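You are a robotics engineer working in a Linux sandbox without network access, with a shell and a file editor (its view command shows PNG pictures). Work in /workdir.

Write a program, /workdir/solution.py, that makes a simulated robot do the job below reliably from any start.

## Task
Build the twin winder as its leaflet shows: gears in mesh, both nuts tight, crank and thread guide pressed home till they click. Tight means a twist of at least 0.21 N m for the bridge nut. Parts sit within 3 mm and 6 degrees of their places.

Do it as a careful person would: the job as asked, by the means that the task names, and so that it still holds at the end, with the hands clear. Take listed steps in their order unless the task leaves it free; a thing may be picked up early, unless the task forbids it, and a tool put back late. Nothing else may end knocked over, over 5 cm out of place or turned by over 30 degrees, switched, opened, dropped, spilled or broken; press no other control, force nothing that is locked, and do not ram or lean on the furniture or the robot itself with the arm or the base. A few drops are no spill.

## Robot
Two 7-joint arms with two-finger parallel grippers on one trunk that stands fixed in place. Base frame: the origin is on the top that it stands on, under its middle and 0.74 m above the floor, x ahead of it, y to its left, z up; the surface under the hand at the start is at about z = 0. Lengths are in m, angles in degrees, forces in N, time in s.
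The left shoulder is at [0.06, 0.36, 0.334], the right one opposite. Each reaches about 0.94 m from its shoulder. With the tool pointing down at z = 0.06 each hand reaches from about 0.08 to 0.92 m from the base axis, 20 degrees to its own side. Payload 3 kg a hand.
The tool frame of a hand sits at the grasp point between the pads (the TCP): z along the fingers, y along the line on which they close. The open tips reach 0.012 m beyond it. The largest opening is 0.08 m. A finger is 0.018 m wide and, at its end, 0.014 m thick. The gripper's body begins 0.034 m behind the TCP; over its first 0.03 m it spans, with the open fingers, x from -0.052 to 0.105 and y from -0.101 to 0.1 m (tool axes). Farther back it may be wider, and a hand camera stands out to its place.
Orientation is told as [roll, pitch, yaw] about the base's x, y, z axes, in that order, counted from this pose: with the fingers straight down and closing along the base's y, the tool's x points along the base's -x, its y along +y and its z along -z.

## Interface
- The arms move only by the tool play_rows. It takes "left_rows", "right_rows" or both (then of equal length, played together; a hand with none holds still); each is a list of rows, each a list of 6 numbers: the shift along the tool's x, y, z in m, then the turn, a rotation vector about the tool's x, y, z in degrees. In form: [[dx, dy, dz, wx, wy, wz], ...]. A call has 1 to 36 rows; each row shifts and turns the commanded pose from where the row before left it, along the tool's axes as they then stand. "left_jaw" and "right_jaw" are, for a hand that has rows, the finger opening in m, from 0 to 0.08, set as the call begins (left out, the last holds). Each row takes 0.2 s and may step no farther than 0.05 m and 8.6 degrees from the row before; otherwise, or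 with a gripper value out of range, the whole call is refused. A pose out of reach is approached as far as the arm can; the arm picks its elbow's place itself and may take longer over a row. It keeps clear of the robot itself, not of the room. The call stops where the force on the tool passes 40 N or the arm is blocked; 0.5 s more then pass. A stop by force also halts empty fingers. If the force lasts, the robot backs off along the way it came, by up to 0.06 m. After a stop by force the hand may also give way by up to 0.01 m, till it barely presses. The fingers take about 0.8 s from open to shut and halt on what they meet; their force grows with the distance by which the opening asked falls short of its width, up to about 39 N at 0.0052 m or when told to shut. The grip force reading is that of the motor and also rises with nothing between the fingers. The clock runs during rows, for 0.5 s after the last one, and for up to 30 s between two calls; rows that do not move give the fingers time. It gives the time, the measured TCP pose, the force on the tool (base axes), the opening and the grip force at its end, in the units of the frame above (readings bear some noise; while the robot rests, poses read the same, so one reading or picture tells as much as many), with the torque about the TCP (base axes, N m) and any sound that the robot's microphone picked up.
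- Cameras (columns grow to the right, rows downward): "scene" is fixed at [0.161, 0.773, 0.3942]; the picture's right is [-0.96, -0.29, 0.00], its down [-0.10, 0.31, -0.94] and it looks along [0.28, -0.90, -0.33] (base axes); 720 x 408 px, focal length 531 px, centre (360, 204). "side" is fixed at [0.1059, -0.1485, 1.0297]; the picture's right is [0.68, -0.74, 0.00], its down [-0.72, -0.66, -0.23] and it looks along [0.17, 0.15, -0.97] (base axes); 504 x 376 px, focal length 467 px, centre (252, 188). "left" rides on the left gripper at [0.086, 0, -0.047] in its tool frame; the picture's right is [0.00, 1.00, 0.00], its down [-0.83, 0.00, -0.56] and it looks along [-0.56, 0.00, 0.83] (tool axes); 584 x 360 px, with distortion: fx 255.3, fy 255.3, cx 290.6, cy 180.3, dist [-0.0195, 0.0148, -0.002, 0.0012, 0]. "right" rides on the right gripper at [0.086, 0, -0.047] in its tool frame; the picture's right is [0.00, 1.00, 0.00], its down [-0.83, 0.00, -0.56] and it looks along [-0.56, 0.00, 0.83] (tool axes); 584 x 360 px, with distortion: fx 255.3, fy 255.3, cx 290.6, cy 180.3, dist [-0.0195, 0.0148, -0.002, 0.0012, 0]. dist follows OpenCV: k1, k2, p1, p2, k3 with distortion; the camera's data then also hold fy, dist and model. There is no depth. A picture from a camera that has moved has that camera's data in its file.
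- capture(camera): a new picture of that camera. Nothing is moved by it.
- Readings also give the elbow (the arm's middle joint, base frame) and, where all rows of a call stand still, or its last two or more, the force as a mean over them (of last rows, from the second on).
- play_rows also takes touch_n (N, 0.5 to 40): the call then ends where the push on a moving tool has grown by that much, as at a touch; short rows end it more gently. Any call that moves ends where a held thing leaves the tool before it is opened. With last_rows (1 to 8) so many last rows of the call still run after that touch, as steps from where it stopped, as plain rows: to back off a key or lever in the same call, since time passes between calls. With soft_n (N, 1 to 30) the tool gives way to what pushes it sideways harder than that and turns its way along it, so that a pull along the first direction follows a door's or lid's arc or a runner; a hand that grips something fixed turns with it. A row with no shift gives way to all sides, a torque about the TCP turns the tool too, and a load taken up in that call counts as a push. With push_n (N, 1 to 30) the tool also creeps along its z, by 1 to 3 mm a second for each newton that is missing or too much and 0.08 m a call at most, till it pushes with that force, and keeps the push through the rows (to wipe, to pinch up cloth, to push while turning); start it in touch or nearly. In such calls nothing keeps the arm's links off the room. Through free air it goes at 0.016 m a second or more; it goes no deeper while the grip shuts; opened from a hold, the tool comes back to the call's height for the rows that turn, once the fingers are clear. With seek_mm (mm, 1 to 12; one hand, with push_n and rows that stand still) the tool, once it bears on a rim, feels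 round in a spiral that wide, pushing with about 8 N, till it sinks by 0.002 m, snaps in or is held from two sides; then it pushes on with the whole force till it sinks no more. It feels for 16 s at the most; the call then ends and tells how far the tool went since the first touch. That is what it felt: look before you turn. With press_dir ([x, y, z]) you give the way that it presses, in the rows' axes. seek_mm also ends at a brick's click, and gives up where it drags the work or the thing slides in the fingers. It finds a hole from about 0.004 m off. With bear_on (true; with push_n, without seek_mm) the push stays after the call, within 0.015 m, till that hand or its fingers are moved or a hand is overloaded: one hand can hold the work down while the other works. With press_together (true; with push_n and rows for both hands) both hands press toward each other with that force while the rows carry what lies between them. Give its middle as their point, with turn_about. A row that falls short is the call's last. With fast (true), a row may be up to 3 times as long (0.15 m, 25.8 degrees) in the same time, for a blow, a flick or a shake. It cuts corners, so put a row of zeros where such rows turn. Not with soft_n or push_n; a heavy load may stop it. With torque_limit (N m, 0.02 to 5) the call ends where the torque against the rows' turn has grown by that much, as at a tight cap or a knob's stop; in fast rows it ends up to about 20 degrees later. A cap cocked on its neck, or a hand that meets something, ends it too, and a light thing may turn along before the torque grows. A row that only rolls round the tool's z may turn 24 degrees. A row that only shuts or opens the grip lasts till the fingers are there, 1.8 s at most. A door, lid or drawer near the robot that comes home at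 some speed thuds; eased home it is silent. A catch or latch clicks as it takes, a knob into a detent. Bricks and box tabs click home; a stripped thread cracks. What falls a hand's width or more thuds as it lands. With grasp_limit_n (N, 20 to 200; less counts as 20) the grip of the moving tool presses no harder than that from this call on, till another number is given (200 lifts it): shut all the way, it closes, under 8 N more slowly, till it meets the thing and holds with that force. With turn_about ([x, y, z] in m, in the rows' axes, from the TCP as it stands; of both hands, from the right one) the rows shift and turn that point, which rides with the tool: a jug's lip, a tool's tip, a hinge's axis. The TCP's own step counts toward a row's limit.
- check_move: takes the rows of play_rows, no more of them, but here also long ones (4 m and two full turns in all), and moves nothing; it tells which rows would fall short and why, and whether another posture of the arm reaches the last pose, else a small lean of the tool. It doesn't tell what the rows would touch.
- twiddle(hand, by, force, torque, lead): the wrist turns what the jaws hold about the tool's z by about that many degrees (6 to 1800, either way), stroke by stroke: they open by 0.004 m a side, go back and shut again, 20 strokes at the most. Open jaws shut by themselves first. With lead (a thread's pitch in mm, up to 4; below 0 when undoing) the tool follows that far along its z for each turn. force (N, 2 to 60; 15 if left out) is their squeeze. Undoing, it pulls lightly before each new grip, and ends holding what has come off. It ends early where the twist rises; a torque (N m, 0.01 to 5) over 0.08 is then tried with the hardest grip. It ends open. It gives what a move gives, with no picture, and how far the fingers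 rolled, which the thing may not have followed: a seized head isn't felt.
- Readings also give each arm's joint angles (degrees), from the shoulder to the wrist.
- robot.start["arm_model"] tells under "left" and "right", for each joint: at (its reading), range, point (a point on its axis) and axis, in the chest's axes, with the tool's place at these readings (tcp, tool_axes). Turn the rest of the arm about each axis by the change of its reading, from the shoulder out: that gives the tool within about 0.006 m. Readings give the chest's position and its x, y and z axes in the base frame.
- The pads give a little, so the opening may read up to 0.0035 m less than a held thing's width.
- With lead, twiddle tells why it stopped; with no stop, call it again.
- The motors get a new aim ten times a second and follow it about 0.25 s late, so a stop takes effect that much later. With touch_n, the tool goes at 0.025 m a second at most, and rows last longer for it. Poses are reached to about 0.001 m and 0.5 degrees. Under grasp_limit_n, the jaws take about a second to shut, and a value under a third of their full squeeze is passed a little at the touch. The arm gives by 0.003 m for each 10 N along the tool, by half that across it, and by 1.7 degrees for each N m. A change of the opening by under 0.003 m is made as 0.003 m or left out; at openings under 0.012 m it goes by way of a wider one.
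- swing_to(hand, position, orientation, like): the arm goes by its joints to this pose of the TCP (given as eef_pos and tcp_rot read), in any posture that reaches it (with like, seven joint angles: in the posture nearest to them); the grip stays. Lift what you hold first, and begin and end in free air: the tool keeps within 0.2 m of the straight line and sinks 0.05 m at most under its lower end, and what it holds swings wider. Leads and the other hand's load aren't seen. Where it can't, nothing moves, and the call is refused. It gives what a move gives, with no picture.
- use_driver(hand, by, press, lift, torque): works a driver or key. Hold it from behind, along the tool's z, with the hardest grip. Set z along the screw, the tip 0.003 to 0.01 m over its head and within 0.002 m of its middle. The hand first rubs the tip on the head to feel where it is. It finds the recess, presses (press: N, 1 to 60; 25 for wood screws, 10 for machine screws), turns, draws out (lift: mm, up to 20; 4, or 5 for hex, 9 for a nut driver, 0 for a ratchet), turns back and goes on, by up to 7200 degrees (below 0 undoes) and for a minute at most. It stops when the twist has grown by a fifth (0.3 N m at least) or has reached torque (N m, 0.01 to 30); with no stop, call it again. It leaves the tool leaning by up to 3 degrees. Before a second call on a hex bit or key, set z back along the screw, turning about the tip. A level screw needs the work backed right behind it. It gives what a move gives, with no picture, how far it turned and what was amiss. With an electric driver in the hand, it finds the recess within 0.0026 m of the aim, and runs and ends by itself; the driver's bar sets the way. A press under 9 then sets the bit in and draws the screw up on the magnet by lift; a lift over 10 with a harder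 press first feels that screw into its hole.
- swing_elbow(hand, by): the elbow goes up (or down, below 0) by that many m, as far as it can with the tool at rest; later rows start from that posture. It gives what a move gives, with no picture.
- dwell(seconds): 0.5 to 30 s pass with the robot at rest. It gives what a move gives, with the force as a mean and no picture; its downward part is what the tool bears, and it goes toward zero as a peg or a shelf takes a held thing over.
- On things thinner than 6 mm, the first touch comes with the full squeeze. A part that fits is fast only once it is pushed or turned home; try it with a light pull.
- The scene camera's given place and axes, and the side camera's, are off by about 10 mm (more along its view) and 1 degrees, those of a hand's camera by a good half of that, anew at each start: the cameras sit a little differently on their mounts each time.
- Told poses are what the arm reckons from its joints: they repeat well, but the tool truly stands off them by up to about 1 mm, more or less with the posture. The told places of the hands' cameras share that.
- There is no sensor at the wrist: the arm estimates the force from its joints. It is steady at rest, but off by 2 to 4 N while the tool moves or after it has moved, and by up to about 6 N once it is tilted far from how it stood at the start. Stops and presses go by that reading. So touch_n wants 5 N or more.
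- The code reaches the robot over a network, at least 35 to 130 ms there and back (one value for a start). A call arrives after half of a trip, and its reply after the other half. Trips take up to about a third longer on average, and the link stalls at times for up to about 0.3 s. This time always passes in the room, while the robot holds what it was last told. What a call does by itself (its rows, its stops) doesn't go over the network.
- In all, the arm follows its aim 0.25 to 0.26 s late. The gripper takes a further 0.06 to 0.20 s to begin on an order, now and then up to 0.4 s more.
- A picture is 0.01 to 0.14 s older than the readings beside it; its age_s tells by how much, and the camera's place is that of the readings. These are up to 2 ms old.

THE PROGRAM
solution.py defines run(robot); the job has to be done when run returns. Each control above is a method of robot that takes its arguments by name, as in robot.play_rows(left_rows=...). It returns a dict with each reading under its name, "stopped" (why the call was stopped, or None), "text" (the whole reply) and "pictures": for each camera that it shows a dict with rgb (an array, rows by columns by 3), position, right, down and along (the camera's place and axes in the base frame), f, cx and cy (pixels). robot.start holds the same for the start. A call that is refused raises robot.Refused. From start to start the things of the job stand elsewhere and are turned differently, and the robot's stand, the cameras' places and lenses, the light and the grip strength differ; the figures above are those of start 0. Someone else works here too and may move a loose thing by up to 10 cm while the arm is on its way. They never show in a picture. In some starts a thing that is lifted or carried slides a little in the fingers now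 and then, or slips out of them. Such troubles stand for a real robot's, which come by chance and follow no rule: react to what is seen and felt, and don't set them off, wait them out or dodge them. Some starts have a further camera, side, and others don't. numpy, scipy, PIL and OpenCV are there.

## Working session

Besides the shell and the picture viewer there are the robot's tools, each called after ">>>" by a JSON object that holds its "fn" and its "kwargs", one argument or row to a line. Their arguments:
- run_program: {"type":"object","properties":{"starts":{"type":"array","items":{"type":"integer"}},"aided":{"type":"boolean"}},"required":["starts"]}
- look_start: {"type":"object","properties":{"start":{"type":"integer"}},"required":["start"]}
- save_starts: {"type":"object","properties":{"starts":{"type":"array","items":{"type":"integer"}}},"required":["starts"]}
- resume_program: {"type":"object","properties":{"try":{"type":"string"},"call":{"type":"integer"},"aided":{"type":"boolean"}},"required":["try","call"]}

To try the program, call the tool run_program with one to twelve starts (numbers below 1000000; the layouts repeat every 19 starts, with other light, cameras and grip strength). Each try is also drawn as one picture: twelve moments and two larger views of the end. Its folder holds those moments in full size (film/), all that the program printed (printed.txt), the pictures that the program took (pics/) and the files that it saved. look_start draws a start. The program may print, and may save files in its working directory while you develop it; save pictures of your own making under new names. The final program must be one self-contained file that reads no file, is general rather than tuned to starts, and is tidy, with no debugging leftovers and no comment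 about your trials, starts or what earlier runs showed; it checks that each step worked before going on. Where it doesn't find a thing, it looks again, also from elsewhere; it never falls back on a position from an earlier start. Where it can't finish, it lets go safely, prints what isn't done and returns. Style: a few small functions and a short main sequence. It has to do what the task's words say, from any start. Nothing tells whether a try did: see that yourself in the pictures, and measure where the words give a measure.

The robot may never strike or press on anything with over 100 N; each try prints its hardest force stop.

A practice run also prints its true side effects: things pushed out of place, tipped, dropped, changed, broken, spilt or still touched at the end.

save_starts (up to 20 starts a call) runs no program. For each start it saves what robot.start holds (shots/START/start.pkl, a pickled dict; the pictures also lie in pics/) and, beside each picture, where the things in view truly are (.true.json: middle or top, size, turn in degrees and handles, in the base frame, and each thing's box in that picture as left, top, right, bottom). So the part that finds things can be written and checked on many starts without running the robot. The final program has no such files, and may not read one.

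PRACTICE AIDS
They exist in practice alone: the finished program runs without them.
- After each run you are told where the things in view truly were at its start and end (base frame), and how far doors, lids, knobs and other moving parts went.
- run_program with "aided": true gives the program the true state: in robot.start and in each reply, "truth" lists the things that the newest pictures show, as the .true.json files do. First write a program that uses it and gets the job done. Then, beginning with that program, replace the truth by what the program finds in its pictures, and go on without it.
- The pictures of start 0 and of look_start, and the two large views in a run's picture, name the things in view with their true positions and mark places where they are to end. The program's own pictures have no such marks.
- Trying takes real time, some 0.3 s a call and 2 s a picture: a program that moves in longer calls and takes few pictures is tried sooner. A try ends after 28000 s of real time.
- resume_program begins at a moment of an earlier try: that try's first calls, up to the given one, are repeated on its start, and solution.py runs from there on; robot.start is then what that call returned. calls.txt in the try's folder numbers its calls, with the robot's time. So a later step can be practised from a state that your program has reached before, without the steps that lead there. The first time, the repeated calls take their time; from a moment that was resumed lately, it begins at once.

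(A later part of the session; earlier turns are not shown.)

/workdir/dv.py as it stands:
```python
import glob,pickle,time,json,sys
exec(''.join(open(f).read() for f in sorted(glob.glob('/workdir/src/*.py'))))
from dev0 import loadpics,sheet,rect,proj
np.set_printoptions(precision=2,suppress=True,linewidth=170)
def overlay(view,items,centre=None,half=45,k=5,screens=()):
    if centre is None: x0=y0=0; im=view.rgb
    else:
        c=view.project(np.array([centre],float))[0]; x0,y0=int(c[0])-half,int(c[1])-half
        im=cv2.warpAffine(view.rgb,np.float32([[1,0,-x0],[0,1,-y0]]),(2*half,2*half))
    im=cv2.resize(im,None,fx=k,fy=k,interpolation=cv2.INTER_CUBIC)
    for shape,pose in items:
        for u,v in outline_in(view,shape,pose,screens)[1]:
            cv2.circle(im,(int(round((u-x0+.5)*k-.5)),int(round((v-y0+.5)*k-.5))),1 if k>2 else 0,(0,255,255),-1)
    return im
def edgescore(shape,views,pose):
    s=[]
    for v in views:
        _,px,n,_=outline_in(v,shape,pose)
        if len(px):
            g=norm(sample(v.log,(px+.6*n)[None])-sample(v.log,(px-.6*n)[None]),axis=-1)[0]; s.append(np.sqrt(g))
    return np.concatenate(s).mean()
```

```bash
cd /workdir; cat runs/006*/log.txt | sed 's/  */ /g'
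```

```text
left [220. 790. 300.] 19 [-69 -13 0 138 0 54 0] [-70 -12 0 138 0 55 0] None 3.0 2.6 [-0.36 0.77 -0.5 ]
right [ 400. -300. 170.] 14 [ -99 65 100 158 -71 70 -111] [ -99 64 100 159 -71 70 -111] None 7.7 4.1 [-0.03 0.41 -0.4 ]
 rows 3 [0, 0, 0.025, 0, 0, 0] [ 0.2 -0.03 75.2 ] [ 0. -0.1 0.1] [1.3, 0.2, 0.7] None 8.9 1.3 [ -92 61 84 158 -83 61 -107]
 rows 3 [0, 0, -0.025, 0, 0, 0] [-0.31 -0.05 -0.7 ] [0.1 0.1 0.1] [0.2, -0.3, -0.6] None 10.0 0.9 [-100 64 100 159 -70 69 -111]
right [190. 259. 170.] -9 [ 77 25 0 108 0 46 -71] it found no way there; nothing moved 0.1
 rows 3 [0, 0, 0.025, 0, 0, 0] [461.73 379.13 74.9 ] [ -0.02 -0.1 -19.9 ] [0.5, 0.2, 0.6] None 11.2 1.0 [ -92 61 84 158 -83 61 -107]
 rows 3 [0, 0, -0.025, 0, 0, 0] [461.02 379.31 -0.5 ] [ 0.12 0.08 -19.9 ] [1.1, -0.2, -1.6] None 12.4 1.0 [-100 63 100 159 -70 69 -111]
right [ 75. 121. 170.] 19 [ 5 31 81 137 -45 47 -59] [ 5 31 81 137 -45 46 -60] None 16.1 3.4 [-0.1 -0.6 0. ]
 rows 3 [0, 0, 0.025, 0, 0, 0] [-0.8 0.2 75.6] [-0.1 -0.1 -0. ] [0.5, -0.3, 1.3] None 17.3 1.3 [ 20 36 63 136 -55 39 -53]
 rows 3 [0, 0, -0.025, 0, 0, 0] [-0.3 0.5 0.3] [-0. 0. -0.1] [1.7, -0.2, -0.9] None 18.4 1.0 [ 5 30 81 138 -43 45 -61]
right [318. -20. 170.] 19 [ 52 -3 0 150 0 32 22] [ 50 -3 2 151 0 32 22] None 21.5 3.1 [-0.04 -0.14 0.5 ]
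 rows 3 [0, 0, 0.025, 0, 0, 0] [-0.17 -0.1 75.6 ] [-0.1 0.1 -0.3] [2.1, -0.4, 0.0] None 22.6 1.3 [ 49 8 3 151 0 20 23]
 rows 3 [0, 0, -0.025, 0, 0, 0] [ 0.6 -0.23 -0.1 ] [-0.2 0. -0.3] [1.4, -0.3, -1.3] None 23.8 1.1 [ 48 -4 4 151 0 32 21]
 rows 1 [0, 0, 0, 0, 0, 0] [ 0.32 -0.16 0.3 ] [-0.1 0.1 -0.3] [1.4, -0.2, -1.2] None 24.5 0.7 [ 48 -3 4 151 0 32 21]
 rows 1 [0, 0, 0, 0, 0, 0] [ 0.41 -0.11 0.3 ] [-0.1 0.1 -0.3] [1.4, -0.3, -1.2] None 25.3 0.6 [ 48 -3 4 151 0 32 21]
 rows 1 [0, 0, 0, 0, 0, 0] [ 0.32 -0.16 0.3 ] [-0.1 0.1 -0.3] [1.4, -0.2, -1.3] None 26.0 0.7 [ 48 -3 4 151 0 32 21]
 rows 1 [0.0003, 0, 0, 0, 0, 0] [ 0.32 -0.16 0.3 ] [-0.1 0.1 -0.3] [1.4, -0.3, -1.2] None 26.8 0.7 [ 48 -3 4 151 0 32 21]
 rows 1 [0.0003, 0, 0, 0, 0, 0] [ 0.41 -0.11 0.3 ] [-0.1 0.1 -0.3] [1.4, -0.2, -1.3] None 27.5 0.9 [ 48 -3 4 151 0 32 21]
 rows 1 [0.0003, 0, 0, 0, 0, 0] [ 0.32 -0.16 0.3 ] [-0.1 0.1 -0.3] [1.4, -0.3, -1.2] None 28.3 0.6 [ 48 -3 4 151 0 32 21]
 rows 1 [0.0003, 0, 0, 0, 0, 0] [ 1.19 -0.47 0.2 ] [-0.2 0. -0.3] [1.8, 0.3, -1.5] None 29.0 0.6 [ 48 -4 4 151 0 32 21]
 rows 1 [-0.0003, 0, 0, 0, 0, 0] [ 1.37 -0.37 0.2 ] [-0.1 0.1 -0.3] [1.7, 0.2, -1.4] None 29.8 0.6 [ 48 -4 4 151 0 32 21]
 rows 1 [-0.0003, 0, 0, 0, 0, 0] [ 0.41 -0.11 0.6 ] [-0.1 0.1 -0.3] [1.3, 1.0, -1.4] None 30.6 0.7 [ 48 -3 4 151 0 32 21]
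 rows 1 [-0.0003, 0, 0, 0, 0, 0] [ 0.32 -0.16 0.4 ] [-0.1 0. -0.3] [1.3, 0.9, -1.3] None 31.3 0.7 [ 48 -3 4 151 0 32 21]
 rows 1 [-0.0003, 0, 0, 0, 0, 0] [ 0.41 -0.11 0.5 ] [-0.1 0.1 -0.3] [1.3, 1.0, -1.5] None 32.1 0.7 [ 48 -3 4 151 0 32 21]
 rows 1 [0, 0.001, 0, 0, 0, 0] [-0.12 1.2 0.4 ] [-0.1 0.1 -0.3] [1.0, -0.4, -0.7] None 32.8 0.9 [ 49 -3 4 150 0 32 22]
 rows 1 [0, 0.001, 0, 0, 0, 0] [-0.12 1.2 0.3 ] [-0.1 0.1 -0.3] [1.0, -0.4, -0.8] None 33.6 0.6 [ 49 -3 4 150 0 32 22]
 rows 1 [0, -0.001, 0, 0, 0, 0] [-0.2 1.15 0.4 ] [-0.1 0.1 -0.3] [1.2, -0.7, -0.5] None 34.3 0.6 [ 48 -3 4 150 0 32 22]
 rows 1 [0, -0.001, 0, 0, 0, 0] [-0.61 0.46 0.6 ] [-0.1 0.1 -0.3] [1.0, 0.0, -0.4] None 35.1 0.7 [ 48 -3 4 150 0 32 21]
 rows 1 [0, 0, 0, 0.3, 0, 0.3] [0.45 0.03 0.5 ] [ 0.3 -0.2 0.2] [1.8, 0.4, 0.7] None 35.8 0.7 [ 48 -3 4 151 0 32 23]
 rows 1 [0, 0, 0, 0.3, 0, 0.3] [0.45 0.03 0.6 ] [ 0.3 -0.1 0.7] [1.9, 0.3, 0.4] None 36.6 0.8 [ 48 -3 4 151 0 32 23]
 rows 1 [0, 0, 0, -0.3, 0, -0.3] [ 0.4 0.11 -0.6 ] [ 0.3 -0.1 0.2] [0.4, 0.0, 0.5] None 37.3 0.7 [ 48 -4 4 151 0 32 23]
 rows 1 [0, 0, 0, -0.3, 0, -0.3] [ 0.31 0.06 -0.4 ] [-0.2 0.1 0.2] [1.0, 0.2, 0.7] None 38.1 0.9 [ 48 -4 4 151 0 32 22]
 rows 3 [0, 0, 0.002, 0, 0, 0] [0.04 0.14 5.9 ] [-0.1 0.1 0.2] [0.1, 0.3, 1.3] None 39.2 1.0 [ 48 -3 4 151 0 31 22]
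 rows 3 [0, 0, 0.002, 0, 0, 0] [ 0.21 0.24 12.4 ] [-0.1 0.1 0.2] [0.9, -0.6, 0.8] None 40.4 1.0 [ 48 -1 4 151 0 30 22]
 rows 3 [0, 0, 0.002, 0, 0, 0] [ 0.04 0.14 18.2 ] [-0.1 0.1 0.2] [0.6, -0.4, 0.3] None 41.5 1.1 [ 48 -1 4 151 0 29 22]
 rows 3 [0, 0, 0.002, 0, 0, 0] [-0.1 0.17 24. ] [-0.1 0.1 0.2] [0.6, -0.1, 1.2] None 42.7 0.9 [ 48 0 4 151 0 28 22]
right [ 220. -790. 300.] 19 [-69 -12 0 138 0 54 0] [-69 -13 0 138 0 54 0] None 47.7 4.2 [0.08 0.67 0.9 ]
left [ 250. -400. 170.] -9 [75 56 0 55 0 68 5] it found no way there; nothing moved 0.1
left [160. 0. 200.] 18 [-33 59 104 153 -63 68 -60] [-33 58 104 153 -63 67 -60] None 51.6 3.9 [-0.2 0. -0.5]
 rows 5 [0, 0, 0.03, 0, 0, 0] [ -0.1 -0.2 151. ] [ 0.1 -0.1 0.1] [-1.1, 0.7, 1.7] None 53.2 1.4 [-15 56 71 151 -87 52 -50]
every row is in reach
 rows 5 [0, 0, -0.03, 0, 0, 0] [-0.1 -0.3 -0.1] [-0.1 -0. 0.1] [0.8, 0.1, -0.5] None 54.8 1.3 [-33 57 104 154 -62 66 -61]
left [600. -20. 150.] 19 [ 35 31 0 101 0 46 35] [ 34 31 0 101 0 46 35] None 59.3 3.8 [-0.2 -0.1 -0.2]
```

```bash
cd /workdir && ls && wc -l src/*.py dv.py dev0.py && cat src/a_geom.py src/b_shape.py src/c_kit.py
```

```text
__pycache__
cal004.pkl
dev0.py
dv.py
meas.py
pics
runs
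shots
solution.py
src
start0
t1.py
t2.py
t2b.py
t3.py
t4.py
v
   56 src/a_geom.py
  115 src/b_shape.py
   46 src/c_kit.py
   89 src/d_see.py
  131 src/f_arm.py
   21 dv.py
   69 dev0.py
  527 total
"""Builds the twin winder. Lengths are in mm, angles in degrees, poses are 4 x 4 matrices."""
import functools
import itertools
from dataclasses import dataclass

import cv2
import numpy as np
from scipy import ndimage
from scipy.spatial.transform import Rotation

# ---------------------------------------------------------------- poses


def shift(x=0.0, y=0.0, z=0.0):
    pose = np.eye(4)
    pose[:3, 3] = x, y, z
    return pose


def turn(x=0.0, y=0.0, z=0.0):
    """The pose of a rotation vector."""
    pose = np.eye(4)
    pose[:3, :3] = cv2.Rodrigues(np.radians([x, y, z]))[0]
    return pose


def rotvec(pose):
    return Rotation.from_matrix(pose[..., :3, :3]).as_rotvec(degrees=True)


def nudge(step):
    return shift(*step[:3]) @ turn(*step[3:])


def apply(pose, points):
    return points @ np.swapaxes(pose[..., :3, :3], -1, -2) + pose[..., None, :3, 3]


def unit(vectors):
    return vectors / (norm(vectors, axis=-1, keepdims=True) + 1e-9)


def tilt_of(pose):
    return np.degrees(np.arccos(np.clip(pose[..., 2, 2], -1, 1)))


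def yaw_of(pose):
    return np.degrees(np.arctan2(pose[1, 0], pose[0, 0]))


def wrapped(angle, period=360.0):
    return (angle + period / 2) % period - period / 2


inv, norm = np.linalg.inv, np.linalg.norm
FLIP = turn(y=180)

# ---------------------------------------------------------------- shapes


@dataclass
class Solid:
    """An upright box, or the cylinder inside it, with the outlines that its top and foot show."""
    low: tuple
    high: tuple
    radius: float
    paint: str
    outlines: list
    holes: tuple = ()
    smooth: bool = False


def ring(x, y, radius, count=24):
    angles = np.arange(count) * 2 * np.pi / count
    return np.c_[x + radius * np.cos(angles), y + radius * np.sin(angles)]


def rod(radius, foot, top, paint=None, x=0, y=0, bore=0):
    return Solid((x - radius, y - radius, foot), (x + radius, y + radius, top), radius, paint,
                 [ring(x, y, radius, 12 if radius < 5 else 24)], ((x, y, bore),) if bore else (), True)


def box(half_x, half_y, foot, top, paint=None, x=0, y=0, holes=()):
    corners = np.array([[-1, -1], [1, -1], [1, 1], [-1, 1]]) * [half_x, half_y] + [x, y]
    return Solid((*corners[0], foot), (*corners[2], top), 1e4, paint, [corners], holes)


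def wheel(teeth, foot, top, paint):
    """A spur wheel of module 2 with a tooth on its x axis."""
    tooth = np.array([teeth - 2.6 - 1.9j, teeth + 1.4 - 0.5j, teeth + 1.4 + 0.5j, teeth - 2.6 + 1.9j])
    outline = np.outer(np.exp(2j * np.pi * np.arange(teeth) / teeth), tooth).ravel()
    return Solid((-teeth, -teeth, foot), (teeth, teeth, top), teeth - 0.5, paint,
                 [np.c_[outline.real, outline.imag]])


def edge_samples(outline, spacing):
    """Points along a closed outline, with their outward normals."""
    samples = []
    for start, end in zip(outline, np.roll(outline, -1, axis=0)):
        count = max(1, round(norm(end - start) / spacing))
        along = unit(end - start)
        samples += [(*(start + (end - start) * (i + 0.5) / count), along[1], -along[0]) for i in range(count)]
    return samples


class Shape:
    """A union of solids: what it hides, how far it is from a point, and how it looks from a place."""

    def __init__(self, *solids, spacing=3.0):
        self.solids = solids
        self.low = np.array([s.low for s in solids], float)
        self.high = np.array([s.high for s in solids], float)
        self.radius = np.array([s.radius for s in solids], float)
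        self.centre = (self.low + self.high) / 2
        self.middle = (self.low.min(0) + self.high.max(0)) / 2
        self.size = norm(self.high.max(0) - self.middle)
        rims, flanks, skin = [], [], []
        for index, solid in enumerate(solids):
            foot, top = solid.low[2], solid.high[2]
            levels = np.linspace(foot, top, 2 * max(1, round((top - foot) / spacing * 1.5)) + 1)[1::2]
            around = edge_samples(solid.outlines[0], spacing)
            bores = [s for hole in solid.holes for s in edge_samples(ring(*hole, 16)[::-1], 9)]
            for z, up in ((foot, -1), (top, 1)):
                rims += [(x, y, z, nx, ny, 0, 0, 0, up) for x, y, nx, ny in around + bores]
                skin += [(x - 2 * nx, y - 2 * ny, z, 0, 0, up, index) for x, y, nx, ny in around[1::2]]
            skin += [(x, y, z, nx, ny, 0, index) for x, y, nx, ny in around[1::2] for z in levels[::2]]
            if solid.smooth:
                flanks += [(*self.centre[index, :2], z, side * solid.radius) for z in levels for side in (-1, 1)]
        self.rims, self.flanks, self.skin = np.array(rims), np.reshape(flanks, (-1, 4)), np.array(skin)
        self.rims = self.rims[self.distance(self.rims[:, :3]) > -1.9]
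        self.points = np.r_[self.rims[:, :3], self.skin[:, :3]]

    def distance(self, points):
        offset = points[..., None, :] - self.centre
        gap = abs(offset) - (self.high - self.centre)
        side = np.maximum(np.maximum(gap[..., 0], gap[..., 1]), np.hypot(offset[..., 0], offset[..., 1]) - self.radius)
        outside = np.hypot(np.maximum(side, 0), np.maximum(gap[..., 2], 0))
        return (outside + np.minimum(np.maximum(side, gap[..., 2]), 0)).min(-1)

    def hides(self, points, eye, skin=0.25):
        """Which points the eye cannot see for this shape."""
        rays = (eye - points + 1e-7)[:, None]
        ends = (self.low + skin - points[:, None]) / rays, (self.high - skin - points[:, None]) / rays
        offset, flat = points[:, None, :2] - self.centre[:, :2], rays[..., :2]
        square = (flat ** 2).sum(-1)
        nearest = -(offset * flat).sum(-1) / square
        half = np.sqrt(np.maximum(nearest ** 2 - ((offset ** 2).sum(-1) - (self.radius - skin) ** 2) / square, 0))
        enter = np.maximum(np.minimum(*ends).max(-1), np.maximum(nearest - half, 0))
        leave = np.minimum(np.maximum(*ends).min(-1), np.minimum(nearest + half, 1))
        return (leave > enter).any(1)

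    def contour(self, eye):
        """The edge points that the eye sees, their tangents, and whether each lies on an outer edge."""
        points, side, cap = np.split(self.rims, 3, axis=1)
        faces = np.array([((eye - points) * normal).sum(1) > 0 for normal in (side, cap)])
        points, tangents, outer = points[faces.any(0)], np.cross(cap, side)[faces.any(0)], ~faces.all(0)[faces.any(0)]
        towards = (eye - self.flanks[:, :3]) * [1, 1, 0]
        radius = self.flanks[:, 3:]
        lean = np.clip(radius / (norm(towards, axis=1, keepdims=True) + 1e-6), -1, 1)
        out = unit(towards) * lean + np.cross([0, 0, 1], unit(towards)) * np.sqrt(1 - lean ** 2)
        points = np.r_[points, self.flanks[:, :3] + out * radius]
        tangents = np.r_[tangents, np.tile([0, 0, 1], (len(out), 1))]
        outer = np.r_[outer, np.ones(len(out), bool)]
        seen = ~self.hides(points, eye)
        return points[seen], tangents[seen], outer[seen]

    def surface(self, eye):
        """The surface points that face the eye, and the solid that each belongs to."""
        skin = self.skin[(unit(eye - self.skin[:, :3]) * self.skin[:, 3:6]).sum(1) > 0.4]
        skin = skin[~self.hides(skin[:, :3], eye)]
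        return skin[:, :3], skin[:, 6].astype(int)

# ---------------------------------------------------------------- the kit, in the frame of its base plate

MAT_TOP, PLATE_TOP = 9.0, 24.0
GEAR_ROW, REEL_ROW = -22, 38
GEAR_YS, POST_YS, REEL_YS, GUIDE_Y = (52, 10, -20, -50), (100, -100), (10, -50), 75

PLATE = Shape(box(60, 120, PLATE_TOP - 0.6, PLATE_TOP,
                  holes=[*((GEAR_ROW, y, 8.5) for y in GEAR_YS), (REEL_ROW, GUIDE_Y, 5.3)]),
              *(rod(4, PLATE_TOP, PLATE_TOP + 51, x=GEAR_ROW, y=y) for y in POST_YS),
              *(rod(2.9, PLATE_TOP, PLATE_TOP + 41, x=REEL_ROW, y=y) for y in REEL_YS), spacing=4)
MAT = Shape(box(152, 360, 0, MAT_TOP, x=2, y=10), spacing=40)
HOLDERS = Shape(box(113, 15, MAT_TOP, 25, x=2, y=245), box(18, 16, MAT_TOP, 25, x=50, y=-255),
                box(60, 120, MAT_TOP, PLATE_TOP - 1),
                *(box(26, 4.5, MAT_TOP, 19, x=125, y=y) for y in (-70, 70)),
                *(box(66, 11, MAT_TOP, 17, y=y) for y in (-101, 101)), box(11, 126, MAT_TOP, 17), spacing=8)
TABLE = Shape(box(1000, 1000, -100, 0), spacing=2000)
LEAFLET, LEAFLET_POSE = Shape(box(60, 207, 0, 305, x=60), spacing=20), shift(178) @ turn(y=31)
CLOTH = Shape(box(140, 130, 0, 80, x=20, y=550), spacing=100)


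def gear(teeth, paint, shoulder, top):
    peg = [rod(2.8, shoulder, top - 0.5, "steel")] if top > shoulder + 1 else []
    return Shape(rod(4, 0.5, shoulder, "steel"), *peg, wheel(teeth, 14, 22, paint), rod(7.5, 22, 36, paint))


def reel(paint):
    return Shape(rod(15.5, 0, 4, "wood", bore=3.6), rod(14.9, 4, 44, paint), rod(15.5, 44, 48, "wood", bore=3.6))


SHAPES = {
    "bush": Shape(rod(7.8, 0.2, 17.8, "brass", bore=4.4)),
    "big gear": gear(30, "cream", 70, 80),
    "spindle gear": gear(12, "black", 49, 65),
    "idler gear": gear(18, "orange", 49.5, 50),
    "spacer": Shape(rod(9, 0, 32, "white", bore=4.4)),
    "bar": Shape(box(16, 114, 0, 8, "steel", holes=[*((0, y, 5) for y in GEAR_YS), *((0, y, 4.5) for y in POST_YS)])),
    "nut": Shape(rod(14.7, 5, 14, "brass", bore=4), rod(8, 0, 5, "brass", bore=4)),
    "guide": Shape(rod(4.9, 0, 42.5, "steel"), rod(9, 34.5, 39, "white"), rod(9, 42.5, 53, "white")),
    "red reel": reel("red"),
    "green reel": reel("green"),
    "red bobbin": Shape(rod(12.5, 0, 13, "red", bore=3.3)),
    "green bobbin": Shape(rod(12.5, 0, 13, "green", bore=3.3)),
    "crank": Shape(rod(10, 0, 11, "steel", bore=3), box(14.5, 6.8, 0, 4, "steel", x=21),
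                   rod(5.5, 4, 8, "red", x=30), rod(7.3, 8, 27, "red", x=30)),
}
```

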